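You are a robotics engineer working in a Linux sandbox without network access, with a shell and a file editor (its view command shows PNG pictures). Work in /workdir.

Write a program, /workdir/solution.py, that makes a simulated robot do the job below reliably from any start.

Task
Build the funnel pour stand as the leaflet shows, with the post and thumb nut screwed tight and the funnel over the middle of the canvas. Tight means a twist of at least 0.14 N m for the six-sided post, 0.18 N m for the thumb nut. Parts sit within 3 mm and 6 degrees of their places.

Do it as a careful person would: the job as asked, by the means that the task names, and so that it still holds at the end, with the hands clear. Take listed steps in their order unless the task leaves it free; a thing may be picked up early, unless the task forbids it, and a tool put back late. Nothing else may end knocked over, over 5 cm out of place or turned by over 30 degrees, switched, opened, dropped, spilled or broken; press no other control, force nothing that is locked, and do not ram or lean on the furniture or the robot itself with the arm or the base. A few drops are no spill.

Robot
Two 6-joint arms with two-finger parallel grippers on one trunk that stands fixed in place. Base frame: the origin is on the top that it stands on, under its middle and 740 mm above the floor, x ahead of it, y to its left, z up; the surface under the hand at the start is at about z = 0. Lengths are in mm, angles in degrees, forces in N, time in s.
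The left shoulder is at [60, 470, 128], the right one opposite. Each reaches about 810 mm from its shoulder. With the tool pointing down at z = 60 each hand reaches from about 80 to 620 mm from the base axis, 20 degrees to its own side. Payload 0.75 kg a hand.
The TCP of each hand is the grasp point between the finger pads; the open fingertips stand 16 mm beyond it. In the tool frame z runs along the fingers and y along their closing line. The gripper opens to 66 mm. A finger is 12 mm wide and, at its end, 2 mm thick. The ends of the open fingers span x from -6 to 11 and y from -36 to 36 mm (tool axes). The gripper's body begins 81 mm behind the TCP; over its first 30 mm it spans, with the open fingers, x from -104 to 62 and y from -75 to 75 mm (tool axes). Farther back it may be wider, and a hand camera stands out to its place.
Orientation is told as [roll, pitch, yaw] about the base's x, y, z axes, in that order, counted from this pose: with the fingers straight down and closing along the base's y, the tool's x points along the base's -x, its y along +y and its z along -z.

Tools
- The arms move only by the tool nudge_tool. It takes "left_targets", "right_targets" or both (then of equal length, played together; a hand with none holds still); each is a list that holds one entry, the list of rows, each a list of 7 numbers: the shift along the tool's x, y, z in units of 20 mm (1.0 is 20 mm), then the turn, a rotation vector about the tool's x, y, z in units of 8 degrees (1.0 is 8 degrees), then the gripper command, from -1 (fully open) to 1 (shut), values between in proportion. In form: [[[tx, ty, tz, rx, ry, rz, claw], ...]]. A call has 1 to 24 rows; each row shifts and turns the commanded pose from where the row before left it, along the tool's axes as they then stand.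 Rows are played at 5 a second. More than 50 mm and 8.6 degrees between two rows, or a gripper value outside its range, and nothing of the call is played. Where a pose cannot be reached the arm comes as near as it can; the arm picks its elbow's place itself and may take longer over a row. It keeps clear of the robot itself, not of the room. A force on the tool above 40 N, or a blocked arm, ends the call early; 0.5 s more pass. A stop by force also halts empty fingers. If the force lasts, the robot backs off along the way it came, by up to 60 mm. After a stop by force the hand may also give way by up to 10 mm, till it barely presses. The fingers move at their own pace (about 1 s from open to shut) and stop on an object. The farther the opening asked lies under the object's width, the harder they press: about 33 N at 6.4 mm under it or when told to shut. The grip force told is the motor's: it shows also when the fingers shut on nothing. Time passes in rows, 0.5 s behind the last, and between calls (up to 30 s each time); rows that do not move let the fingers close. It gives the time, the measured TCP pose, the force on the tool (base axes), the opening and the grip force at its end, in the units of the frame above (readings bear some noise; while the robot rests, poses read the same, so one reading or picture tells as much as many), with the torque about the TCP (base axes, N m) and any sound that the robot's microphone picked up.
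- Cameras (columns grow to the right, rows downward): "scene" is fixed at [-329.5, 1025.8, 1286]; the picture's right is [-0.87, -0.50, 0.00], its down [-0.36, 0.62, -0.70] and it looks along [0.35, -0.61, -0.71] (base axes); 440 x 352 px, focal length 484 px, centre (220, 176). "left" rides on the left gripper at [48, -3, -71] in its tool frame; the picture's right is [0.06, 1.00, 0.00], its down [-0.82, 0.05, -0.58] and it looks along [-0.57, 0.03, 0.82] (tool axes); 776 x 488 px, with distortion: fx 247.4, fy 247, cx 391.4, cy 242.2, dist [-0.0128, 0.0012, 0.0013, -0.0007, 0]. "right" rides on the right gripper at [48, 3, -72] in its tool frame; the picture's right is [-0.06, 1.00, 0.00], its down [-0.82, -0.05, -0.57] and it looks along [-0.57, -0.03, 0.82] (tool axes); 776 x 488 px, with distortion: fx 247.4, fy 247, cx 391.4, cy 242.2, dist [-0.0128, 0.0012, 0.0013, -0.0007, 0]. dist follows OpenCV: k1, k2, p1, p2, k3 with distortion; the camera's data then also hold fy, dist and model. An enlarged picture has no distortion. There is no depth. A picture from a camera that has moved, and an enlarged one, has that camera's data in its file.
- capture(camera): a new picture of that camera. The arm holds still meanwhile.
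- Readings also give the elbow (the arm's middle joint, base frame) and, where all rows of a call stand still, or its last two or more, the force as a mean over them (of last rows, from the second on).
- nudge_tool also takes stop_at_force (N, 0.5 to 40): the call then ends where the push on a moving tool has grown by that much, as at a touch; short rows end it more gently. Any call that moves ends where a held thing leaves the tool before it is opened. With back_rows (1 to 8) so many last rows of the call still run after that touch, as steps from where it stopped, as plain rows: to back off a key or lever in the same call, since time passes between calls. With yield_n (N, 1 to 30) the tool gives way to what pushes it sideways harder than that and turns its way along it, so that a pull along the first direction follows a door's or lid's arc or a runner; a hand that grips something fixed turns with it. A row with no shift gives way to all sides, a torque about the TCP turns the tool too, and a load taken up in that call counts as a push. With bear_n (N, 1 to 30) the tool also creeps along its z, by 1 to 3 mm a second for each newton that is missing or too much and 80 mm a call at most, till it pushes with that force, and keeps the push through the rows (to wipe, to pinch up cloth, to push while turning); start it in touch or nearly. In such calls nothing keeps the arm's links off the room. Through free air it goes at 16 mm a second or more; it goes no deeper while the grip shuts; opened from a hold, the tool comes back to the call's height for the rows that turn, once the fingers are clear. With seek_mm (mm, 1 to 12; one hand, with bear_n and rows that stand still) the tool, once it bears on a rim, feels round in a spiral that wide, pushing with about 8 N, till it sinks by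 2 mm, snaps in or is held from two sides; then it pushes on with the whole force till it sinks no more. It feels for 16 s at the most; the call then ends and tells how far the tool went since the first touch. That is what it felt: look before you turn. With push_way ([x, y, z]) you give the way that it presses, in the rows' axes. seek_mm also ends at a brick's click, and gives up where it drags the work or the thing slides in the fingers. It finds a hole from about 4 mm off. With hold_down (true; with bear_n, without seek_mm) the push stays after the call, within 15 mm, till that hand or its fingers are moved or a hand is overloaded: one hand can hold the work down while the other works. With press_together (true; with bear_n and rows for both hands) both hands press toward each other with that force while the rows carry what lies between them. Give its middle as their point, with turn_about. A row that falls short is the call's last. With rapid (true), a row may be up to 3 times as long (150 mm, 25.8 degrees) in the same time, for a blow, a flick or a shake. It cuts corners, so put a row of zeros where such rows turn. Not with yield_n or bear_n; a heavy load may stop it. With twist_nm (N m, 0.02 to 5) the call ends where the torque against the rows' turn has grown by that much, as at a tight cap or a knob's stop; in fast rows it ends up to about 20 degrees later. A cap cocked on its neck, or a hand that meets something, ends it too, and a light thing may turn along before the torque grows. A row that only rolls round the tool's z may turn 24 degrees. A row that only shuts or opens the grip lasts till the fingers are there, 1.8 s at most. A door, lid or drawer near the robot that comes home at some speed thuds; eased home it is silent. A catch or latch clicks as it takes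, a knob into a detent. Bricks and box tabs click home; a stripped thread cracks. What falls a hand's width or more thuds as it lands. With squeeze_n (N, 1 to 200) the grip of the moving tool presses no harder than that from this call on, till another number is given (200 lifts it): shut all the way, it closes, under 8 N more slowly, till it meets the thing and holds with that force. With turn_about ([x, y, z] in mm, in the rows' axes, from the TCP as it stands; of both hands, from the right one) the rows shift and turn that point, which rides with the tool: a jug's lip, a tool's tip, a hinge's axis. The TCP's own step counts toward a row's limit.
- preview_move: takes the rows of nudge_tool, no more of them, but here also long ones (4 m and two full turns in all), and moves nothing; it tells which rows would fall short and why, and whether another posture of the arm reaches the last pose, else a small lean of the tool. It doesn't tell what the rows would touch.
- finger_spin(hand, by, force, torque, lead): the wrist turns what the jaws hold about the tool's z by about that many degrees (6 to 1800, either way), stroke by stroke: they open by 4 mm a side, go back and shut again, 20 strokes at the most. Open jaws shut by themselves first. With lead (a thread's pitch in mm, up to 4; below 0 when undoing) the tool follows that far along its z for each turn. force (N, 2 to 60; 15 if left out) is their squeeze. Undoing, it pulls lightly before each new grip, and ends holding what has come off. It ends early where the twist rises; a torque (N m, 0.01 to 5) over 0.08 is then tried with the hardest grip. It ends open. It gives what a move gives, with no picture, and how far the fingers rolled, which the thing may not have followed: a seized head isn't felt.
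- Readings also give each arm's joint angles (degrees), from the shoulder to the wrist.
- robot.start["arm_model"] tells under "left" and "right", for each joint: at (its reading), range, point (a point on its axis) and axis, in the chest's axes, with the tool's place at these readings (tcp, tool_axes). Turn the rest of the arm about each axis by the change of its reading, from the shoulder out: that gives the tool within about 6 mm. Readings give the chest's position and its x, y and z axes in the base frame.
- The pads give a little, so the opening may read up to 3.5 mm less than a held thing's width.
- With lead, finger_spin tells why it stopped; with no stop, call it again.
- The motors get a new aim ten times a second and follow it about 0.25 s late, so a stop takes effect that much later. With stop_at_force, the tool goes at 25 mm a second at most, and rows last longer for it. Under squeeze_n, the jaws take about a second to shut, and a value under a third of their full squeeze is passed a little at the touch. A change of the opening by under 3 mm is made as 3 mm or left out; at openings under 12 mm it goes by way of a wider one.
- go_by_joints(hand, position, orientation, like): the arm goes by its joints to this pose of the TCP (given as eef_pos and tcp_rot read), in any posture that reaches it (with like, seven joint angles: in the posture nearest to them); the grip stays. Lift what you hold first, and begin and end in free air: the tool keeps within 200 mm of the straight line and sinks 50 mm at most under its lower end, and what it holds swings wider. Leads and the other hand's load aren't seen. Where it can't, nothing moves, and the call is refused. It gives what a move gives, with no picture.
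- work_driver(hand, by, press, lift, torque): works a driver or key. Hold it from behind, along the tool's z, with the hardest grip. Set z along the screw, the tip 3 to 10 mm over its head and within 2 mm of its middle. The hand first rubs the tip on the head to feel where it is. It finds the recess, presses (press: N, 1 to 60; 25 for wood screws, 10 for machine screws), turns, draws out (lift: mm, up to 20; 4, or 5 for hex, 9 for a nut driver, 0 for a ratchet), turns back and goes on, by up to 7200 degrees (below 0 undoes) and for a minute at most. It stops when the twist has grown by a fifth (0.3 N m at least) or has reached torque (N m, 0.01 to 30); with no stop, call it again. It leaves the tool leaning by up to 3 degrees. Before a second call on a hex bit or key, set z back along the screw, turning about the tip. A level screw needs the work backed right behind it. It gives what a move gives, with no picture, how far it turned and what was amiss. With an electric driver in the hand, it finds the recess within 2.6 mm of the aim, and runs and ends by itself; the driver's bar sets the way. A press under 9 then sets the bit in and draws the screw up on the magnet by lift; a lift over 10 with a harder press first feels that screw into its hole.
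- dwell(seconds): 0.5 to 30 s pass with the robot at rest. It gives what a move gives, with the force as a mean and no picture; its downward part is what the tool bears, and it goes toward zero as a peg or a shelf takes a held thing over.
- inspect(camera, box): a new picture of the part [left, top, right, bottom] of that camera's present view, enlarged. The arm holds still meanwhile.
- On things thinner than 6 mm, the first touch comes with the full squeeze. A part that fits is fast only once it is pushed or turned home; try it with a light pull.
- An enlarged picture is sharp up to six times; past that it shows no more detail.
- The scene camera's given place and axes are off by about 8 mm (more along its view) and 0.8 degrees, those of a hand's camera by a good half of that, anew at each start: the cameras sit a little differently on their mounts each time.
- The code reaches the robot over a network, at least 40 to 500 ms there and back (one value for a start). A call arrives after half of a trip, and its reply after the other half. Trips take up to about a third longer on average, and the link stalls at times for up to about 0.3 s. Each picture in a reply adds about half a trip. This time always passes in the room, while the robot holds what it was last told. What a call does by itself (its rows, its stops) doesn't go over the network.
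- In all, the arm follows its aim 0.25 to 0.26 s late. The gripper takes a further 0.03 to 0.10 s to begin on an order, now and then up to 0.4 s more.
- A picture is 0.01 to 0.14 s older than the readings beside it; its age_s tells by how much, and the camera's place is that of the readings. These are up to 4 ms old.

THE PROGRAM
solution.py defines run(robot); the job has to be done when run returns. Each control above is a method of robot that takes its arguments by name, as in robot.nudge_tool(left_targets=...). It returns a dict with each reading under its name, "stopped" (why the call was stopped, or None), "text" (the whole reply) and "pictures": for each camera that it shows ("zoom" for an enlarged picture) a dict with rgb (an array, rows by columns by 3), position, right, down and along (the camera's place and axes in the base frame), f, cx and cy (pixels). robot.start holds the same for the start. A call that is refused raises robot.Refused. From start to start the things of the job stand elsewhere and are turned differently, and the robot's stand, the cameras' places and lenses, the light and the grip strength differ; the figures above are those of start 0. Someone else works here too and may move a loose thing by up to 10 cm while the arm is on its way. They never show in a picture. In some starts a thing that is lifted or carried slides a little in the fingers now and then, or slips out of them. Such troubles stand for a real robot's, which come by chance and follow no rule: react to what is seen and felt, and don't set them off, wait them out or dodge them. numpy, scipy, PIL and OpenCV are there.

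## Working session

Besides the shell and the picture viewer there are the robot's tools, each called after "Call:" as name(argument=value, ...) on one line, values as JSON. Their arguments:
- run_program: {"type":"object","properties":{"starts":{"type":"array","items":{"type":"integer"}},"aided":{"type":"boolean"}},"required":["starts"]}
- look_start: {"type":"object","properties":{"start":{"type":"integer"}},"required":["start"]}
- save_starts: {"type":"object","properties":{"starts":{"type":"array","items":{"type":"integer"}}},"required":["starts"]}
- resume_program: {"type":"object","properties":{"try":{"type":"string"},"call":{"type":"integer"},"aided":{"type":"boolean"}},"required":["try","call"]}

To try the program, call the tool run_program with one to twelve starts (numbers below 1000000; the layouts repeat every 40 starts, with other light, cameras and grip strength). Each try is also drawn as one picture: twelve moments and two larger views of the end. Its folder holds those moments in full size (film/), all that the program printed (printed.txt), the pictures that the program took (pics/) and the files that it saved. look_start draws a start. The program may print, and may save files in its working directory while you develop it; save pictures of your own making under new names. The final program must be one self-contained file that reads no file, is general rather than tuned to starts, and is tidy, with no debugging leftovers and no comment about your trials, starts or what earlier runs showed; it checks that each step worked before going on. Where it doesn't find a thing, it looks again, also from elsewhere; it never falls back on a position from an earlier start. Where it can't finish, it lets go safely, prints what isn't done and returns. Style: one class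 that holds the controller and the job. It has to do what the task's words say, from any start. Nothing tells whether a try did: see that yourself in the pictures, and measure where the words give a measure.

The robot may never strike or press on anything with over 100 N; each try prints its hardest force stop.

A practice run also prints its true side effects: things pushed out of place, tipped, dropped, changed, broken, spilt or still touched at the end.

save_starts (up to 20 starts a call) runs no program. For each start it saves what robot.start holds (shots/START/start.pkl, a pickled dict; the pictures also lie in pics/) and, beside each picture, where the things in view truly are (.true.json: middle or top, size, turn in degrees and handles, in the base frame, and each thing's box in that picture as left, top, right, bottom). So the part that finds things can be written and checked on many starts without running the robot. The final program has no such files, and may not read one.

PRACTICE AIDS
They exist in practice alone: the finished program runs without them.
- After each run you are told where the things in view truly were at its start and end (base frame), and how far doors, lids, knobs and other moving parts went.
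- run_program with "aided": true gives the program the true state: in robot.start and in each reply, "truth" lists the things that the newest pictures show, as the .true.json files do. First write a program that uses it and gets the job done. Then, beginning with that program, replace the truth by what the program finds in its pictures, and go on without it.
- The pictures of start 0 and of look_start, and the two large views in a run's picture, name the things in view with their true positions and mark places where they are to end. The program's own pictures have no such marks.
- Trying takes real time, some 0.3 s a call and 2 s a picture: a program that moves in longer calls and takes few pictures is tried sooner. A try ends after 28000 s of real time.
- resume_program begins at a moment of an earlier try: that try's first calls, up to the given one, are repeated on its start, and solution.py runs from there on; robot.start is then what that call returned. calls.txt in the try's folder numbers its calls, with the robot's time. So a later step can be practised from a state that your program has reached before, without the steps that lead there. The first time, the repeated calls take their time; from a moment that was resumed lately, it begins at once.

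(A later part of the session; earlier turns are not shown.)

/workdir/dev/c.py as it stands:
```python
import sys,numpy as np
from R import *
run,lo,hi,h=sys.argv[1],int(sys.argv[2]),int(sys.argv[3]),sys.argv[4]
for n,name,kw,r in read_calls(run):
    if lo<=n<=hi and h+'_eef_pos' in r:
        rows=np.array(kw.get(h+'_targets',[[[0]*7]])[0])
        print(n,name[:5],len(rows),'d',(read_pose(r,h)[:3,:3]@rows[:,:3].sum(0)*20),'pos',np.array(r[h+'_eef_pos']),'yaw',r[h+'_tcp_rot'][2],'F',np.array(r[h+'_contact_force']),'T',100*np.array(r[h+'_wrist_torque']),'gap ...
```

Call:
run_program(starts=[3,36,2])

```text
start 3: the program ran to its end; ended at 1966 s after 1087 calls; force stops 0; side effects: none; picture: runs/028_start3/film.png
truly, at the start (base frame, mm): drip pan middle [335.0, 10.0, 11.0], turned -94.0 degrees; canvas riser middle [269.0, 182.0, 21.0], turned -5.0 degrees; canvas riser middle [412.0, 331.0, 21.0], turned 8.0 degrees; canvas riser middle [372.0, 223.0, 21.0], turned 61.0 degrees; canvas riser middle [402.0, 168.0, 21.0], turned 78.0 degrees; small canvas middle [302.0, 276.0, 49.0], turned -92.0 degrees; spacer sleeve middle [352.0, -173.0, 31.0], turned 50.0 degrees; ring arm middle [305.0, -343.0, 16.0], turned -83.0 degrees; pouring funnel middle [446.0, -153.0, 23.0], turned -58.0 degrees; funnel divider middle [348.0, -258.0, 28.0], turned -75.0 degrees; six-sided post middle [405.0, -335.0, 82.0], turned 90.0 degrees; thumb nut middle [154.0, -287.0, 8.0], turned 111.0 degrees; riser board middle [342.0, 275.0, 21.0], turned -92.0 degrees; funnel board middle [315.0, -255.0, 31.0], turned -90.0 degrees; funnel stand leaflet middle [592.0, 25.0, 133.0], turned -91.0 degrees; red painting t-shirt middle [256.0, -529.0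, 35.0], its own corners (two of the hem, then the upper outer ends) [[197.0, -553.0, 1.0], [247.0, -506.0, 1.0], [362.0, -539.0, 1.0], [281.0, -568.0, 1.0]], the middle of its top edge [272.0, -550.0, 77.0], 17% lying open
truly, at the end (base frame, mm): drip pan middle [207.0, -13.0, 11.0], turned -99.0 degrees; canvas riser middle [137.0, -62.0, 23.0], turned -168.0 degrees; canvas riser middle [208.0, -75.0, 23.0], turned 2.0 degrees; small canvas middle [181.0, -9.0, 46.0], turned 81.0 degrees; spacer sleeve middle [285.0, -26.0, 101.0], turned 135.0 degrees; ring arm middle [226.0, -18.0, 136.0], turned -98.0 degrees; pouring funnel middle [181.0, -11.0, 121.0], turned -22.0 degrees; funnel divider middle [180.0, -12.0, 159.0], turned -99.0 degrees; six-sided post middle [286.0, -26.0, 84.0], turned 38.0 degrees; thumb nut middle [285.0, -26.0, 154.0], turned 158.0 degrees; riser board middle [342.0, 275.0, 21.0], turned -92.0 degrees; red painting t-shirt middle [256.0, -529.0, 35.0], its own corners (two of the hem, then the upper outer ends) [[197.0, -553.0, 1.0], [247.0, -506.0, 1.0], [362.0, -539.0, 1.0], [281.0, -568.0, 1.0]], the middle of its top edge [272.0, -550.0, 77.0], 17% lying open; funnel board middle [313.0, -255.0, 31.0], turned -91.0 degrees; yellow towel middle [285.0, 536.0, 22.0], its own corners [[229.0, 581.0, 1.0], [191.0, 496.0, 28.0], [217.0, 469.0, 1.0], [424.0, 474.0, 3.0]], 28% lying open
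Setback: there is no free way
Setback: there is no free way
Setback: there is no free way
Setback: the divider isn't to be found
Setback: the pan has moved
The stand is built.

start 36: the program ran to its end; ended at 866 s after 486 calls; force stops 0; side effects: none; picture: runs/028_start36/film.png
truly, at the start (base frame, mm): drip pan middle [289.0, 12.0, 11.0], turned 92.0 degrees; canvas riser middle [388.0, 366.0, 21.0], turned -179.0 degrees; canvas riser middle [412.0, 245.0, 21.0], turned -101.0 degrees; canvas riser middle [282.0, 193.0, 21.0], turned 136.0 degrees; canvas riser middle [367.0, 178.0, 21.0], turned -111.0 degrees; small canvas middle [282.0, 285.0, 49.0], turned -93.0 degrees; spacer sleeve middle [261.0, -217.0, 31.0], turned 58.0 degrees; ring arm middle [285.0, -324.0, 16.0], turned -89.0 degrees; pouring funnel middle [432.0, -164.0, 22.0], turned 147.0 degrees; funnel divider middle [331.0, -209.0, 28.0], turned -37.0 degrees; six-sided post middle [406.0, -356.0, 82.0], turned 91.0 degrees; thumb nut middle [213.0, -212.0, 14.0], turned -97.0 degrees; funnel board middle [315.0, -278.0, 31.0], turned -89.0 degrees; riser board middle [322.0, 283.0, 21.0], turned -93.0 degrees; funnel stand leaflet middle [592.0, 7.0, 133.0], turned -92.0 degrees; red painting t-shirt middle [256.0, -529.0, 35.0], its own corners (two of the hem, then the upper outer ends) [[197.0, -553.0, 1.0], [247.0, -506.0, 1.0], [362.0, -539.0, 1.0], [281.0, -568.0, 1.0]], the middle of its top edge [272.0, -550.0, 77.0], 17% lying open
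truly, at the end (base frame, mm): drip pan middle [262.0, -3.0, 11.0], turned 109.0 degrees; canvas riser middle [233.0, 50.0, 23.0], turned -74.0 degrees; canvas riser middle [271.0, -63.0, 23.0], turned 20.0 degrees; canvas riser middle [339.0, -40.0, 23.0], turned -50.0 degrees; small canvas middle [291.0, 7.0, 46.0], turned 108.0 degrees; spacer sleeve middle [260.0, -217.0, 31.0], turned 57.0 degrees; ring arm middle [283.0, -324.0, 16.0], turned -89.0 degrees; pouring funnel middle [432.0, -165.0, 22.0], turned 147.0 degrees; funnel divider middle [329.0, -209.0, 28.0], turned -37.0 degrees; six-sided post middle [186.0, -29.0, 88.0], turned 90.0 degrees; thumb nut middle [212.0, -212.0, 14.0], turned -97.0 degrees; riser board middle [322.0, 283.0, 21.0], turned -93.0 degrees; funnel board middle [313.0, -278.0, 31.0], turned -89.0 degrees; red painting t-shirt middle [256.0, -529.0, 35.0], its own corners (two of the hem, then the upper outer ends) [[197.0, -553.0, 1.0], [247.0, -506.0, 1.0], [362.0, -539.0, 1.0], [281.0, -568.0, 1.0]], the middle of its top edge [272.0, -550.0, 77.0], 17% lying open; yellow towel middle [285.0, 536.0, 22.0], its own corners [[229.0, 581.0, 1.0], [191.0, 496.0, 28.0], [217.0, 469.0, 1.0], [424.0, 474.0, 3.0]], 28% lying open; funnel stand leaflet middle [592.0, 7.0, 133.0], turned -92.0 degrees
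Setback: a pose is out of reach
Setback: the post slipped from the fingers
Setback: there is no free way
Setback: the post isn't to be found
halted in step 8

start 2: the program ran to its end; ended at 1828 s after 1010 calls; force stops 0; side effects: none; picture: runs/028_start2/film.png
truly, at the start (base frame, mm): drip pan middle [305.0, 10.0, 11.0], turned -90.0 degrees; canvas riser middle [233.0, 168.0, 21.0], turned -152.0 degrees; canvas riser middle [331.0, 141.0, 12.0], turned 0.0 degrees; canvas riser middle [392.0, 276.0, 21.0], turned 80.0 degrees; canvas riser middle [342.0, 226.0, 21.0], turned 100.0 degrees; small canvas middle [275.0, 275.0, 49.0], turned -90.0 degrees; spacer sleeve middle [435.0, -288.0, 31.0], turned -30.0 degrees; ring arm middle [285.0, -300.0, 16.0], turned -90.0 degrees; pouring funnel middle [431.0, -154.0, 43.0], turned -74.0 degrees; funnel divider middle [330.0, -164.0, 28.0], turned -59.0 degrees; six-sided post middle [405.0, -335.0, 82.0], turned 90.0 degrees; thumb nut middle [211.0, -240.0, 14.0], turned 13.0 degrees; funnel board middle [315.0, -255.0, 31.0], turned -90.0 degrees; riser board middle [315.0, 275.0, 21.0], turned -90.0 degrees; funnel stand leaflet middle [588.0, 4.0, 133.0], turned -88.0 degrees; red painting t-shirt middle [256.0, -529.0, 35.0], its own corners (two of the hem, then the upper outer ends) [[197.0, -553.0, 1.0], [247.0, -506.0, 1.0], [362.0, -539.0, 1.0], [281.0, -568.0, 1.0]], the middle of its top edge [272.0, -550.0, 77.0], 17% lying open
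truly, at the end (base frame, mm): drip pan middle [214.0, -31.0, 11.0], turned -97.0 degrees; canvas riser middle [161.0, 36.0, 23.0], turned -128.0 degrees; canvas riser middle [233.0, 28.0, 23.0], turned -136.0 degrees; canvas riser middle [218.0, -92.0, 23.0], turned 40.0 degrees; canvas riser middle [147.0, -84.0, 23.0], turned -164.0 degrees; small canvas middle [190.0, -28.0, 46.0], turned 84.0 degrees; spacer sleeve middle [294.0, -40.0, 101.0], turned -73.0 degrees; ring arm middle [234.0, -34.0, 136.0], turned -97.0 degrees; pouring funnel middle [190.0, -29.0, 121.0], turned -72.0 degrees; funnel divider middle [190.0, -28.0, 158.0], turned -8.0 degrees; six-sided post middle [294.0, -41.0, 84.0], turned 135.0 degrees; thumb nut middle [294.0, -41.0, 154.0], turned 82.0 degrees; riser board middle [315.0, 275.0, 21.0], turned -90.0 degrees; red painting t-shirt middle [256.0, -529.0, 35.0], its own corners (two of the hem, then the upper outer ends) [[197.0, -553.0, 1.0], [247.0, -506.0, 1.0], [362.0, -539.0, 1.0], [281.0, -568.0, 1.0]], the middle of its top edge [272.0, -550.0, 77.0], 17% lying open; funnel board middle [315.0, -263.0, 31.0], turned -90.0 degrees; yellow towel middle [285.0, 536.0, 22.0], its own corners [[229.0, 581.0, 1.0], [191.0, 496.0, 28.0], [217.0, 469.0, 1.0], [424.0, 474.0, 3.0]], 28% lying open
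Setback: the riser is held askew
Setback: the post isn't to be found
The stand is built.
```

View /workdir/runs/028_start2/film.png

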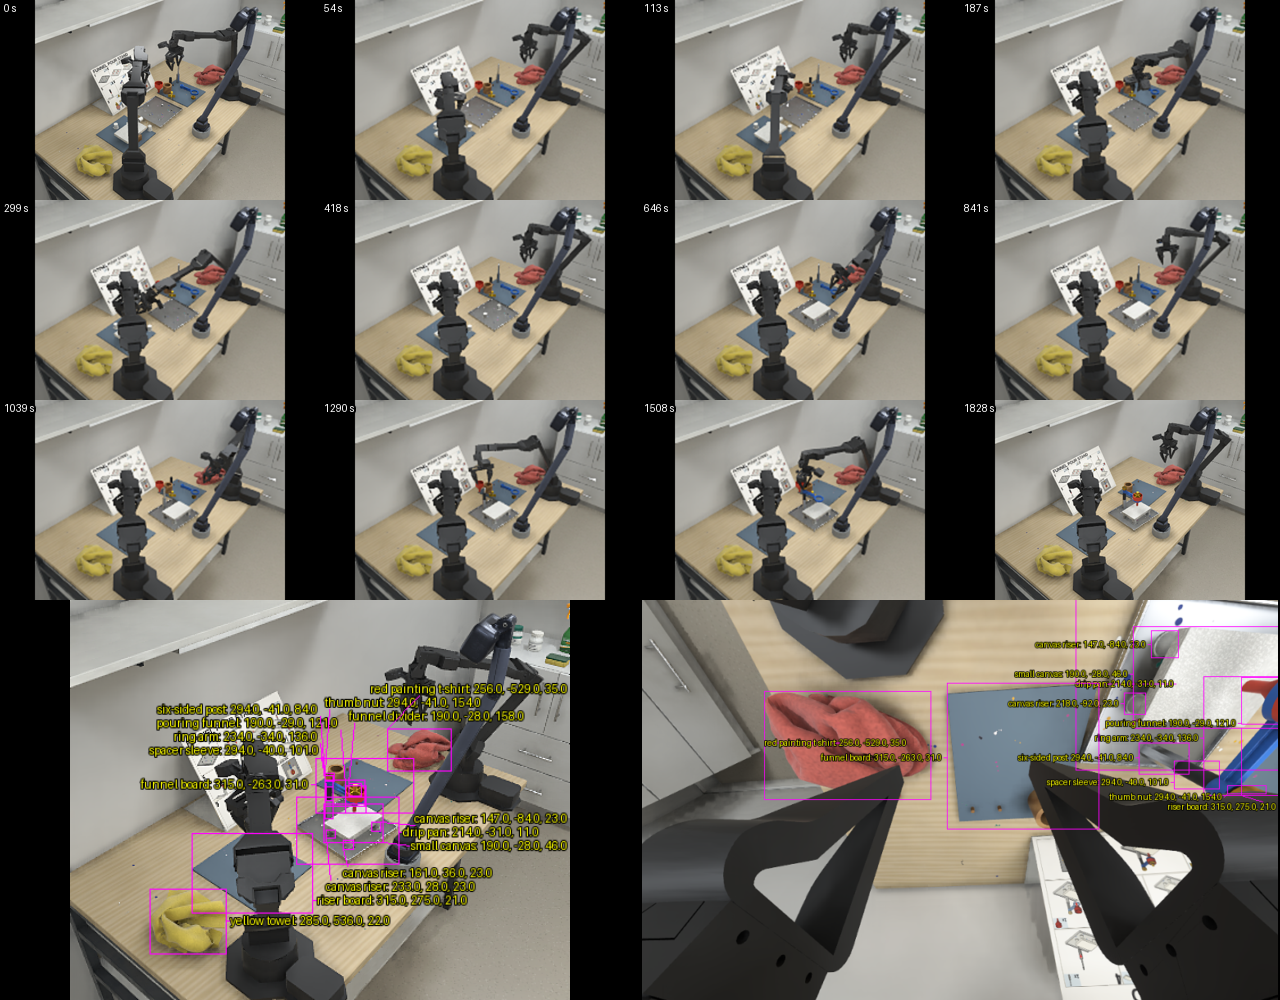

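```bash
cd /workdir; cut -c1-165 runs/028_start2/out.txt | tail -n +14
```

```text
#57   STEP 2
#57   place_pan
#57     plan_pan_place [196.1 -13.9   0. ] t0 h-95 
#57     shove 200.0
#69       STOP stopped in row 14 (left hand): the arm was blocked; the commanded pose is now the measured
#73     = left from [414.6  30.2  26. ] lean 0>-90 by [-86.5 -26.7   0. ] got [-128.1  -46.1    0. ] 
#78     track_pan True [171.2 -17.7  -0.5] t0 h-100 0.68/0.87 
#78     plan_pan_place [196.2 -21.7  -0.5] t0 h-95 
#78     shove 200.0
#89       STOP stopped in row 21 (right hand): the arm was blocked; the commanded pose is now the measure
#93     = right from [274.5 -56.8  25.2] lean 0>-162 by [28.   5.1 -0. ] got [42.8 -3.1  0. ] 
#98     track_pan True [215.  -31.5  -0.5] t0 h-97 0.69/0.85 
#98     plan_pan_place [215.  -31.5  -0.5] t0 h-97 
#98   STEP 3
#98   install riser
#109    find riser [330.5 158.5  13.8] t93 h40 0.74/0.71 
#109    on_seat False [-142.1   81.8    6.5] 
#109    plan_move right 5.3 pick [331.7 137.   18.3] lean 40>93 place [235.1  21.7  28.8] lean 53>113  
#114    confirm [331.5 157.1  14.5] t93 h89 0.78 
#119    take_hold riser in tool [12.5 -0.1 16.5] F[-10.5 -15.7   2.4] gap 24.6 
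#120    insert right riser
#125      measure_grip in tool [13.3  0.6 15.9] axis [-85.7  -0.7 -51.6] 0.67 
#125      track_pan True [214.5 -31.5   0. ] t0 h-97 0.69/0.72 
#125      SETBACK the riser is held askew
#125  recover
#126    set_down right
#131      measure_grip in tool [12.4  0.7 16. ] axis [-79.4  -1.5 -60.8] 0.76 
#135  STEP 3
#135  install riser
#145    find riser [405.5 148.1  13.9] t94 h92 0.75/0.82 
#145    on_seat False [-140.4  158.1    5.5] 
#145    plan_move right 5.4 pick [391.8 131.4  17.8] lean 42>51 place [234.5  21.7  29.3] lean 53>113  
#152    confirm [406.7 146.   14.6] t94 h51 0.80 
#157    take_hold riser in tool [14.3 -0.7 16.7] F[ -7.  -16.3   2.5] gap 24.6 
#158    insert right riser
#164      measure_grip in tool [14.1  0.7 15.9] axis [-78.4  -2.8 -62.1] 0.67 
#164      track_pan True [214.5 -30.9  -0. ] t0 h-96 0.68/0.73 
#172      lower True miss [ 0.6 -0.2  1.3] F[-2.1 -9.4 10.7] gap 24.6 
#185    track_pan True [215.  -30.6   0.4] t1 h-97 0.70/0.92 
#185    find riser [232.9  29.2   8.4] t0 h115 0.83/0.12 
#185    on_seat True [-1.5 -0.2 -0.4] 
#185  STEP 4
#185  install riser
#193    find riser [392.1 277.5   5.8] t0 h-95 0.84/0.86 
#193    on_seat False [-386.8  128.7   -5.1] 
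#193    plan_move left 0.1 pick [391.2 277.9  29.7] lean 8>-28 place [218.5 -90.9  31.8] lean 7>-66  
#197    confirm [392.2 277.    6.1] t0 h-134 0.92 
#202    take_hold riser in tool [ 2.9  1.5 24.4] F[ 1.3 -1.   7.7] gap 22.5 
#203    insert left riser
#208      measure_grip in tool [ 3.2  0.  24.7] axis [-16.    0.2 -98.7] 0.76 
#208      track_pan True [214.8 -29.9   0.6] t0 h-97 0.75/0.92 
#214      lower True miss [-0.1  0.5 -0.1] F[0.2 2.1 7.3] gap 22.5 
#227    track_pan True [215.6 -30.2   0.2] t0 h-97 0.69/0.91 
#227    find riser [219.3 -90.8   9. ] t1 h-174 0.78/0.22 
#227    on_seat True [-0.3 -0.4  0.4] 
#227  STEP 5
#227  install riser
#237    find riser [233.3 168.4   7.1] t0 h-3 0.82/0.92 
#237    on_seat False [-139.3   55.7    0.3] 
#237    plan_move left 0.0 pick [233.2 168.4  31.1] lean 0>-91 place [161.9  36.6  31.8] lean 0>-104  
#241    confirm [233.3 168.7   6.9] t0 h164 0.92 
#247    take_hold riser in tool [-1.4 -0.2 22.6] F[ 1.4 -2.5  5.2] gap 23.0 
#248    insert left riser
#252      measure_grip in tool [-1.6  0.1 23.5] axis [ -3.2  -0.5 -99.9] 0.76 
#252      track_pan True [214.5 -30.3   0.6] t0 h-97 0.68/0.86 
#260      lower True miss [-0.1 -0.9 -0.3] F[0.5 0.2 8.9] gap 23.0 
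#272    track_pan True [215.  -30.6   0.5] t0 h-97 0.62/0.81 
#272    find riser [161.2  36.4   8.5] t0 h-165 0.81/-0.02 
#272    on_seat True [-0.3 -0.2 -0.1] 
#272  STEP 6
#272  install riser
#280    find riser [342.4 227.1   6.5] t0 h123 0.85/0.76 
#280    on_seat False [-330.9  157.7   -2.1] 
#280    plan_move left 1.0 pick [345.1 227.3  30. ] lean 23>-177 place [147.1 -80.5  31.9] lean 22>-82  
#284    confirm [341.9 227.4   6.5] t0 h62 0.89 
#288    take_hold riser in tool [ 6.1 -0.6 22. ] F[0.7 0.9 6.4] gap 23.2 
#289    insert left riser
#296      measure_grip in tool [ 5.2  0.  22.8] axis [-39.2  -0.1 -92. ] 0.80 
#296      track_pan True [214.2 -30.3   0.3] t0 h-97 0.70/0.80 
#302      lower True miss [-0.1 -0.4  0.8] F[-1.7  1.8  9.6] gap 23.2 
#314    track_pan True [214.7 -30.    0.2] t0 h-97 0.59/0.60 
#314    find riser [146.9 -83.2   8.7] t0 h155 0.79/-0.04 
#314    on_seat True [ 0.7 -0.1  0.3] 
#314  STEP 7
#314  install_canvas
#324    find canvas [275.6 275.5  41.7] t0 h90 0.74/0.87 
#324    move_canvas canvas
#324      plan_canvas 5.4 pick [277.6 212.3  49.7] lean 90>80 tilt 30 place [195.3  35.9  46.3] lean 90>-107 tilt 25 (4s)
#328      confirm [275.5 277.2  41.2] t0 h90 0.81 
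#333      take_hold canvas in tool [ 13.2 -12.7  57.6] F[ 1.1 -0.7  0.3] gap 16.1 
#342      measure_grip in tool [13.6 -7.9 59.1] axis [  0.3 100.   -0.2] 0.69 
#359    track_pan True [214.9 -30.3  -0.5] t1 h-97 0.58/0.82 
#359    find canvas [192.6 -24.5  39.2] t0 h-97 0.67/0.26 
#359    shove 0.0
#369    = left from [199.9  63.6  59. ] lean 1>-24 by [-1.  -9.2  0. ] got [  0.2 -10.4  -0. ] 
#378    track_pan True [215.  -30.2  -0.4] t1 h-97 0.59/0.82 
#378    find canvas [193.5 -28.3  39.1] t0 h-96 0.68/0.24 
#378    shove 0.0
#390    = left from [256.3 -34.7  60. ] lean 1>-31 by [-9.9  1.1 -0.1] got [-10.1   2.5   0. ] 
#400    track_pan True [215.  -30.5  -0.9] t0 h-97 0.60/0.81 
#400    find canvas [191.4 -28.2  38.8] t0 h-96 0.70/0.25 
#400    shove 0.0
#410    = left from [254.5 -34.8  59.4] lean 0>-42 by [-7.9  0.9 -0.1] got [-6.8  2.3 -0. ] 
#420    track_pan True [215.  -30.3  -0.6] t1 h-97 0.58/0.82 
#420    find canvas [190.3 -27.4  39. ] t0 h-96 0.70/0.26 
#420  STEP 8
#420  install post
#428    find post [ 407.8 -345.8    5.7] t4 h19 0.34/0.07 
#428    find post [ 418.7 -368.8   16.1] t86 h91 0.18/0.13 (3s)
#428    search post
#437      find post [ 440.9 -334.6   22.9] t96 h-22 0.20/0.17 
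#446      find post [ 455.2 -219.6   67. ] t92 h179 0.24/0.11 
#456      find post [ 498.3 -122.7   17.9] t95 h-134 0.39/0.29 
#465      find post [ 163.9 -446.6    6.7] t85 h102 0.21/0.11 
#474      find post [117.3   7.9   9. ] t86 h-171 0.29/0.15 (3s)
#485      find post [497.8 143.8  14.5] t93 h23 0.35/0.44 
#494      find post [124.6  80.5  23.1] t93 h104 0.28/0.14 (3s)
#503      find post [251.5 328.   64.3] t90 h-42 0.14/0.10 
#512      find post [429.  376.4   1.9] t84 h-146 0.24/0.19 
#512      SETBACK the post isn't to be found
#512  recover
#514  STEP 8
#514  install post
#523    find post [ 409.  -343.1    6.3] t0 h1 0.78/0.13 
#523    on_seat False [288.4 148.5  -3.8] 
#523    plan_move right 0.0 pick [ 409.  -342.9   81.3] lean 0>-108 place [293.6 -39.2  88.4] lean 1>-19  
#527    confirm [ 408.8 -343.2    6.3] t0 h1 0.73 
#534    take_hold post in tool [-1.1 -0.3 73.9] F[10.5  2.6  0.4] gap 20.3 
#535    insert right post
#542      measure_grip in tool [-0.3 -0.2 72.9] axis [  -0.3    1.3 -100. ] 0.82 
#542      track_pan True [214.7 -31.5   0.3] t0 h-97 0.58/0.42 
#548      STOP stopped in row 3 (right hand): it sank and bears again, or is held from two sides; the com touch: [1.5, -0.3, -9.4]
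#549      lower True miss [0.9 0.3 1.1] F[ -6.5 -11.6  -4. ] gap 20.3 
#562    track_pan True [215.2 -30.6   0.5] t0 h-97 0.64/0.87 
#562    find post [295.1 -39.4  13.9] t0 h45 0.67/0.18 
#562    gone nut 
#562    find nut [ 274.8 -135.7   63.8] t38 h-62 0.37/0.41 
#562    search nut
#572      find nut [ 214.6 -244.3    7.7] t35 h-111 0.39/0.59 
#581      find nut [ 211.7 -249.2    6.6] t2 h2 0.61/0.55 
#581    on_seat True [0.  0.6 4.8] 
#581  tighten post
#624    STOP stopped in row 3 (right hand): the torque grew by the amount asked; the commanded pose is 
#624    roll q5 -94 T[-17.  -1.  -8.] F[ 0.1 -1.1 -0.5] gap 20.9 
#626    STOP stopped in row 3 (right hand): the torque grew by the amount asked; the commanded pose is 
#626    roll q5 -91 T[-11. -50. -13.] F[-4.5 -7.5 -2. ] gap 20.9 
#638  track_pan True [214.6 -31.1  -0.3] t0 h-97 0.63/0.58 
#638  find post [294.4 -41.    9.4] t0 h-15 0.61/0.11 
#638  gone nut 
#638  find nut [ 329.1 -168.2   63.9] t89 h-179 0.30/0.23 
#638  search nut
#647    find nut [ 209.1 -255.     7.8] t40 h66 0.40/0.48 
#656    find nut [ 211.7 -249.2    6.8] t2 h-2 0.64/0.58 
#656  STEP 9
#656  install sleeve
#664    find sleeve [ 436.1 -296.1    7. ] t1 h-167 0.81/0.55 
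#664    on_seat False [236.9 169.5 -71.1] 
#664    plan_move right 0.0 pick [ 435.9 -296.3   43. ] lean 0>107 place [294.8 -41.1 113.4] lean 0>-5  
#669    confirm [ 435.2 -297.6    7. ] t0 h-131 0.94 
#673    take_hold sleeve in tool [ 0.5 -0.1 35.3] F[1.8 1.2 5.9] gap 19.0 
#674    insert right sleeve
#679      measure_grip in tool [ 0.5  0.7 35.8] axis [  -0.5   -0.2 -100. ] 0.83 
#679      track_pan True [214.4 -30.5  -0.6] t0 h-97 0.70/0.83 
#679      track_base [294.  -40.3   8.2] t0 h-14 0.66 
#693      lower True miss [-0.1  0.4  0.7] F[2.7 3.4 9.6] gap 19.0 
#705    track_pan True [214.3 -31.   -0.7] t0 h-97 0.59/0.78 
#705    find sleeve [293.8 -40.3  75.9] t0 h-164 0.74/0.74 
#705    on_seat True [-0.7  0.  -0.4] 
#705  STEP 10
#705  install ring arm
#713    find ring arm [ 345.4 -309.3    6.8] t0 h-180 0.76/0.89 
#713    on_seat False [ -45.7  269.4 -119.4] 
#713    plan_move right 0.0 pick [ 345.4 -309.3   28. ] lean 0>133 place [293.7 -40.9 147.3] lean 0>-146  
#717    confirm [ 345.3 -308.4    7.3] t0 h-180 0.72 
#722    take_hold ring arm in tool [-1.4  0.1 19.6] F[-1.1  0.1  5.4] gap 21.3 
#723    insert right ring arm
#727      measure_grip in tool [ 5.  -0.1 16.2] axis [-11.8   4.6 -99.2] 0.43 
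#727      track_pan True [214.7 -31.   -1.1] t0 h-97 0.65/0.73 
#727      track_base [294.5 -40.1   7.4] t0 h-14 0.43 
#734      lower False miss [-1.3 -0.9 38.8] F[3.5 5.7 9.8] gap 21.3 
#739      measure_grip in tool [ 4.3 -0.1 16.8] axis [-10.3   4.8 -99.3] 0.45 
#739      track_pan True [215.4 -30.4  -1.9] t0 h-97 0.67/0.70 
#739      track_base [295.  -40.1   7. ] t0 h-16 0.60 
#746      STOP stopped in row 3 (right hand): it sank and bears again, or is held from two sides; the com uch: [-3.3, -3.1, -25.8]
#746      lower False miss [-3.8 -2.3 12.9] F[-3.9 -6.7 -2.6] gap 21.3 
#750      measure_grip in tool [-0.4 -0.6 19.8] axis [  7.    9.  -99.4] 0.69 
#750      track_pan True [215.2 -30.1  -1.7] t0 h-97 0.65/0.71 
#750      track_base [295.1 -39.9   7.1] t0 h-17 0.60 
#758      STOP stopped in row 3 (right hand): it sank and bears again, or is held from two sides; the com ouch: [-0.2, -0.2, -6.0]
#759      lower True miss [-1.  -1.5  2.7] F[-5.9 -9.6 -4.7] gap 21.4 
#771    track_pan True [215.  -30.8  -0.4] t0 h-97 0.63/0.89 
#771    find ring arm [294.8 -40.3 127.1] t3 h-179 0.68/0.65 
#771    on_seat True [0.1 0.2 1.1] 
#771  STEP 11
#771  install nut
#779    find nut [ 211.2 -249.7    6.9] t1 h5 0.85/0.90 
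#779    on_seat False [ 217.5  -58.3 -139.8] 
#779    plan_move right 0.0 pick [ 211.2 -249.6   25.9] lean 0>87 place [295.2 -40.1 173. ] lean 0>-175  
#783    confirm [ 211.1 -249.3    6.5] t0 h117 0.73 
#789    take_hold nut in tool [ 0.4  0.4 18.4] F[0.5 0.9 6.8] gap 26.9 
#790    insert right nut
#795      measure_grip in tool [-1.   0.5 19. ] axis [  -0.1    0.3 -100. ] 0.82 
#795      track_pan True [214.7 -31.3  -0.3] t0 h-97 0.60/0.79 
#795      track_base [294.6 -40.7   8.4] t0 h-15 0.76 
#800      lower True miss [-0.3  0.4 -0.9] F[2.  5.1 6.5] gap 26.9 
#813    track_pan True [215.4 -30.6  -0.5] t0 h-97 0.66/0.82 
#813    find nut [295.3 -39.7 153.4] t1 h-43 0.78/0.80 
#813    on_seat True [-1.2  0.6  6.8] 
#813  tighten nut
#873    STOP stopped in row 14 (right hand): the torque grew by the amount asked; the commanded pose is
#873    roll q5 -2 T[ 30. -21. -19.] F[-3.5 -5.9 -4.1] gap 26.9 
#875    STOP stopped in row 3 (right hand): the torque grew by the amount asked; the commanded pose is 
#875    roll q5 1 T[ 21. -21. -27.] F[ -6.6 -10.4  -5.9] gap 27.0 
#887  track_pan True [215.  -31.2  -0.2] t0 h-97 0.63/0.91 
#887  find nut [294.4 -40.7 146.9] t2 h-114 0.66/0.67 
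#895  track_pan True [215.7 -31.   -0.8] t0 h-97 0.65/0.83 
#895  find ring arm [295.7 -40.8 127.4] t0 h-179 0.80/0.78 
#895  ring_offset 7.30 (3s)
#895  shove 15.0
#906  = right from [190.6 -42.  144. ] lean 0>-23 by [ 0.7 13.4  0. ] got [ 0.9 11.5 -0. ] 
#906  tighten nut
#914    STOP stopped in row 3 (right hand): the torque grew by the amount asked; the commanded pose is 
#914    roll q5 -127 T[ 25. -25. -20.] F[-3.2 -5.6 -2.9] gap 27.2 
#916    STOP stopped in row 3 (right hand): the torque grew by the amount asked; the commanded pose is 
#916    roll q5 -125 T[-11.  -7. -12.] F[-2.7 -2.8 -0.2] gap 27.2 
#928  track_pan True [215.5 -31.7  -0.6] t0 h-97 0.64/0.84 
#928  find ring arm [295.8 -42.2 128. ] t1 h173 0.69/0.66 
#928  ring_offset 0.22 
#928  STEP 12
#928  install funnel
#936    find funnel [ 431.2 -163.4    6.7] t0 h-115 0.64/0.86 
#936    on_seat False [104.3 253.9 -78.9] 
#936    plan_move right 0.3 pick [ 431.1 -163.6   74.7] lean 0>52 place [191.3 -30.3 153.7] lean 0>65  
#940    confirm [ 431.3 -162.8    7.2] t1 h-99 0.62 
#943    take_hold funnel in tool [-0.1  0.  67.7] F[-4.8 -3.9  5.1] gap 55.0 
#944    insert right funnel
#949      measure_grip in tool [-0.4  1.  67.7] axis [   0.7   -0.4 -100. ] 0.64 
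#949      track_pan True [215.2 -30.4  -0.2] t0 h-97 0.67/0.81 
#949      track_base [294.7 -40.8 127.9] t0 h174 0.85 
#955      lower True miss [-0.3 -0.1  0.8] F[0.5 3.2 7.2] gap 55.0 
#966    track_pan True [215.4 -31.1   0.1] t0 h-97 0.65/0.94 
#966    find funnel [190.2 -28.8  84.8] t1 h-99 0.56/0.79 (3s)
#966    on_seat True [-0.3 -0.5 -0.9] 
#966  STEP 13
#966  install divider
#974    find divider [ 330.3 -174.2    6.3] t0 h-59 0.78/0.92 
#974    on_seat False [ 126.4  156.3 -132.1] 
#974    plan_move right 0.0 pick [ 330.4 -174.2   50.3] lean 0>159 place [190.5 -29.2 181.8] lean 0>-103  
#979    confirm [ 330.8 -172.9    6. ] t1 h-59 0.90 
#983    take_hold divider in tool [-1.  -1.4 43.4] F[2.  1.9 7.2] gap 12.3 
#984    insert right divider
#990      measure_grip in tool [-1.1  0.8 43.4] axis [   0.9   -0.3 -100. ] 0.82 
#990      track_pan True [214.9 -30.7  -0.3] t0 h-97 0.73/0.84 
#990      track_base [190.2 -29.4  85. ] t1 h-70 0.58 
#996      lower True miss [ 0.1  1.7 -1.2] F[ 1.7  7.6 13.5] gap 12.3 
#1008   track_pan True [215.2 -31.2  -0.3] t0 h-97 0.68/0.95 
#1008   find divider [190.6 -27.8 136.9] t1 h-8 0.69/0.85 
#1008   on_seat True [-2.4 -1.1 -1.2] 
#1008 STEP 14
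#1008 STEP 15
#1010 END t=1828 cpu=161 mem=392
```

```bash
cd /workdir; cut -c1-150 runs/028_start36/out.txt | tail -n +14 | grep -v "on_seat False\|confirm\|install riser\|track_pan True\|find riser" ; cd dev; python3 c.py 028_start2 66 73 left | cut -c1-170;  python3 c.py 028_start2 86 93 right | cut -c1-170
```

```text
#67   = pan [289.1  11.4   0. ] t0 h92 | board [ 314.9 -279.5    0. ] t0 h1 | board [322.2 283.    0. ] t0 h-4 | leaflet [592.3   6.6   0. ] t0 h-2 er
#67   STEP 2
#67   place_pan
#67     plan_pan_place [269.1  15.4   0. ] t0 h102 
#67     shove 200.0
#82     = left from [177.3  97.2  26. ] lean 0>-88 by [-33.2 -16.7   0. ] got [-31.5 -21.1   0. ] 
#87     plan_pan_place [268.6  10.   -0.7] t0 h102 
#87   STEP 3
#105    plan_move left 0.0 pick [375.7 310.5  30.5] lean 0>178 place [270.6 -51.   31.2] lean 0>151  
#115    take_hold riser in tool [-0.1  0.4 22.8] F[-0.1  0.   3.4] gap 22.8 
#116    insert left riser
#121      measure_grip in tool [-0.7 -0.1 23.5] axis [   0.6    0.1 -100. ] 0.84 
#128      lower True miss [-0.7  0.1 -0.3] F[-2.6  7.1  5.6] gap 22.8 
#140    on_seat True [-0.5  0.4 -0. ] 
#140  STEP 4
#150    plan_move left 0.0 pick [388.1 365.9  30.4] lean 0>-159 place [245.8  67.   32.2] lean 0>-111  
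#160    take_hold riser in tool [-0.   0.6 22. ] F[ 3.6 -1.9  5.3] gap 22.4 
#161    insert left riser
#167      measure_grip in tool [-0.5 -0.  22.9] axis [ -3.2  -0.8 -99.9] 0.78 
#172      lower True miss [ 0.3 -0.5 -0.2] F[-1.   0.5 10.4] gap 22.4 
#184    on_seat True [-0.1 -0.3  0. ] 
#184  STEP 5
#192    plan_move left 0.1 pick [366.7 178.6  30.5] lean 8>-124 place [340.2 -35.4  33.1] lean 8>-62  
#201    take_hold riser in tool [ 1.9  0.4 23.4] F[ 2.8 -1.   6.3] gap 22.8 
#202    insert left riser
#206      measure_grip in tool [ 1.7 -0.1 23.6] axis [-15.9  -0.4 -98.7] 0.80 
#213      STOP stopped in row 3 (left hand): it sank and bears again, or is held from two sides; the comm ouch: [-2.3, 2.5, -11.2]
#216      lower True miss [ 0.4 -0.8 -0.7] F[-8.3 10.7  7.4] gap 22.8 
#228    on_seat True [-0.2 -0.6  0.2] 
#228  STEP 6
#238    plan_move left 1.1 pick [282.5 190.4  30.5] lean 23>88 place [313.7  84.1  30.6] lean 23>-63  
#247    take_hold riser in tool [ 6.6  0.3 22.1] F[ 0.7 -4.1  6.1] gap 23.1 
#248    insert left riser
#254      measure_grip in tool [ 6.  -0.2 22.4] axis [-37.8  -0.2 -92.6] 0.70 
#263      lower True miss [0.1 0.1 0.4] F[-1.5  3.  14.7] gap 23.1 
#275    on_seat True [-0.2 -0.7  0.2] 
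#275  STEP 7
#275  install_canvas
#283    find canvas [282.  285.5  41.2] t0 h87 0.78/0.83 
#283    move_canvas canvas
#283      plan_canvas 4.9 pick [280.2 222.3  49.2] lean 90>77 tilt 25 place [276.7  76.2  46.1] lean 90>-88 tilt 25 (4s)
#293      take_hold canvas in tool [ 13.1 -13.7  58.3] F[ 0.6 -1.1 -0.9] gap 15.7 
#302      measure_grip in tool [13.8 -8.3 58.6] axis [  0.1 100.    0.1] 0.88 
#320    find canvas [294.5  16.5  39.2] t0 h101 0.71/0.37 
#320  STEP 8
#320  install post
#329    find post [ 406.7 -358.3    5.3] t0 h-0 0.72/0.17 
#329    plan_move right 0.0 pick [ 406.9 -358.6   80.3] lean 0>129 place [190.8  -6.1  88.5] lean 0>177  
#337    take_hold post in tool [ 0.9 -0.4 73.6] F[3.4 1.4 6.6] gap 20.3 
#338    insert right post
#344      measure_grip in tool [ 1.4  0.2 73.2] axis [  -1.     0.8 -100. ] 0.83 
#353      STOP stopped in row 3 (right hand): it sank and bears again, or is held from two sides; the com ouch: [-1.4, -3.7, -9.4]
#355      lower True miss [-1.2 -0.8  2.4] F[-0.9 -3.5  0.4] gap 20.3 
#368    find post [188.7  -8.7  15.5] t0 h-6 0.56/-0.09 
#368    plan_move right 0.0 pick [188.7  -8.5  90.5] lean 0>79 place [190.3  -7.   87.8] lean 0>27  
#379    take_hold post in tool [ 0.5  0.6 74.7] F[ 6.5 18.8  0.2] gap 20.3 
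#380    insert right post
#380      SETBACK a pose is out of reach
#380  recover
#381    set_down right
#382      STOP stopped in row 6 (right hand): the held thing left the tool; the commanded pose is now the
#382      SETBACK the post slipped from the fingers
#382  STEP 8
#382  install post
#382    route NONE [186.7 -12.6 191.8] lean 0>159 -> [183.8 -46.9 344.6] lean 10>90 
#382    SETBACK there is no free way
#382  recover
#385  STEP 8
#385  install post
#394    find post [176.9 -14.7 118.7] t1 h-13 0.33/0.15 
#394    find post [ 250.5 -119.6   19.8] t92 h-142 0.22/0.01 
#394    search post
#404      find post [216.4 -91.2  64.5] t90 h165 0.22/0.08 (3s)
#413      find post [ 194.9 -224.5   11.9] t87 h-147 0.26/0.17 (3s)
#423      find post [332.5 248.9  15.2] t88 h-173 0.27/0.22 
#434      find post [ 497.4 -159.3   20.6] t95 h-32 0.29/0.27 
#444      find post [506.6  57.7  16. ] t93 h-22 0.33/0.37 
#454      find post [ 199.2 -372.4    8. ] t85 h156 0.21/0.21 
#464      find post [200.  328.2   9.5] t85 h-42 0.23/0.19 
#474      find post [ 358.7 -297.8   74.1] t95 h74 0.41/0.26 
#484      find post [421.1 387.5  23.3] t92 h173 0.17/0.19 
#484      SETBACK the post isn't to be found
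#484  recover
#486  HALT
#486  END t=866 cpu=102 mem=339
66 nudge 2 d [ 2.1  2.7 -1.3] pos [414.5  30.   26.3] yaw -94.8 F [ 3.8 -5.   0.7] T [15. -7.  0.] gap 23.8 
67 nudge 2 d [0. 0. 0.] pos [412.2  29.5  26.2] yaw -95.0 F [-2.1  1.8  0.2] T [3. 0. 3.] gap 3.8 
68 nudge 11 d [-84.7 -36.3   1.5] pos [390.   39.4  26.5] yaw -91.7 F [ 27.4 -11.1  -3.7] T [ 5. 12.  1.] gap 4.1 
69 nudge 17 d [-58.  -32.2  -1.6] pos [376.3  34.5  26.6] yaw -92.4 F [ 1.1 -2.9  2.2] T [34. 34.  5.] gap 3.9 stopped in row 14 (left hand): the arm was blocked; the com
70 nudge 20 d [-160.1  -68.3   20.2] pos [283.6 -16.4  28.7] yaw -104.7 F [ 25.1 -20.4  -6.7] T [ 49. -14.   1.] gap 3.9 
71 nudge 3 d [60.7 26.9  2.7] pos [278.7 -18.5  28.5] yaw -105.3 F [  3.8 -13.5 -13.9] T [-16.   2.  10.] gap 3.8 
72 nudge 2 d [0. 0. 0.] pos [284.7 -17.4  38.2] yaw -105.1 F [ 5.5 -8.9 -5.5] T [-16.   5.   4.] gap 23.8 
73 nudge 7 d [-1.3 -1.6 47.5] pos [284.1 -17.8  81.6] yaw -105.2 F [ 1.5 -2.3 -7.1] T [-35.  -6.   0.] gap 23.8 
86 nudge 12 d [21.6 -2.1 -0.5] pos [285.1 -42.2  24.9] yaw 81.2 F [-19.9 -16.1   6.2] T [ -5.   3. -49.] gap 4.1 
87 nudge 14 d [ 13.7 -10.5  -0.9] pos [285.6 -41.9  24.9] yaw 80.9 F [-16.1   1.4  15. ] T [-43.  50. -56.] gap 4.1 
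88 nudge 19 d [ 13.2 -10.6   4.8] pos [288.9 -42.   25.1] yaw 81.0 F [-14.3  10.9  -3.4] T [-17.  54. -58.] gap 4.1 
89 nudge 21 d [ 9.1 -9.4 -4. ] pos [293.1 -43.5  25.3] yaw 80.8 F [-3.6 -8.1 -1.5] T [ 32. -20.  -5.] gap 3.8 stopped in row 21 (right hand): the arm was blocked; the com
90 nudge 21 d [ 73.5 -46.9   2.2] pos [315.8 -59.   25.6] yaw 79.3 F [-20.   -4.3  -9.4] T [ 67.  -9. -39.] gap 3.9 
91 nudge 3 d [-48.8  31.9   2.9] pos [319.2 -61.6  25.7] yaw 78.9 F [ -8.2 -11.1  -6. ] T [ 15. -36.  -9.] gap 3.8 
92 nudge 2 d [0. 0. 0.] pos [319.7 -57.7  28.8] yaw 79.3 F [-1.8 -3.2 -2. ] T [14.  5. -5.] gap 23.8 
93 nudge 7 d [ 2.3  1.6 59.8] pos [319.2 -58.2  77.7] yaw 79.4 F [ 0.9  2.2 -7.3] T [ 30. -11.   0.] gap 23.8 
```

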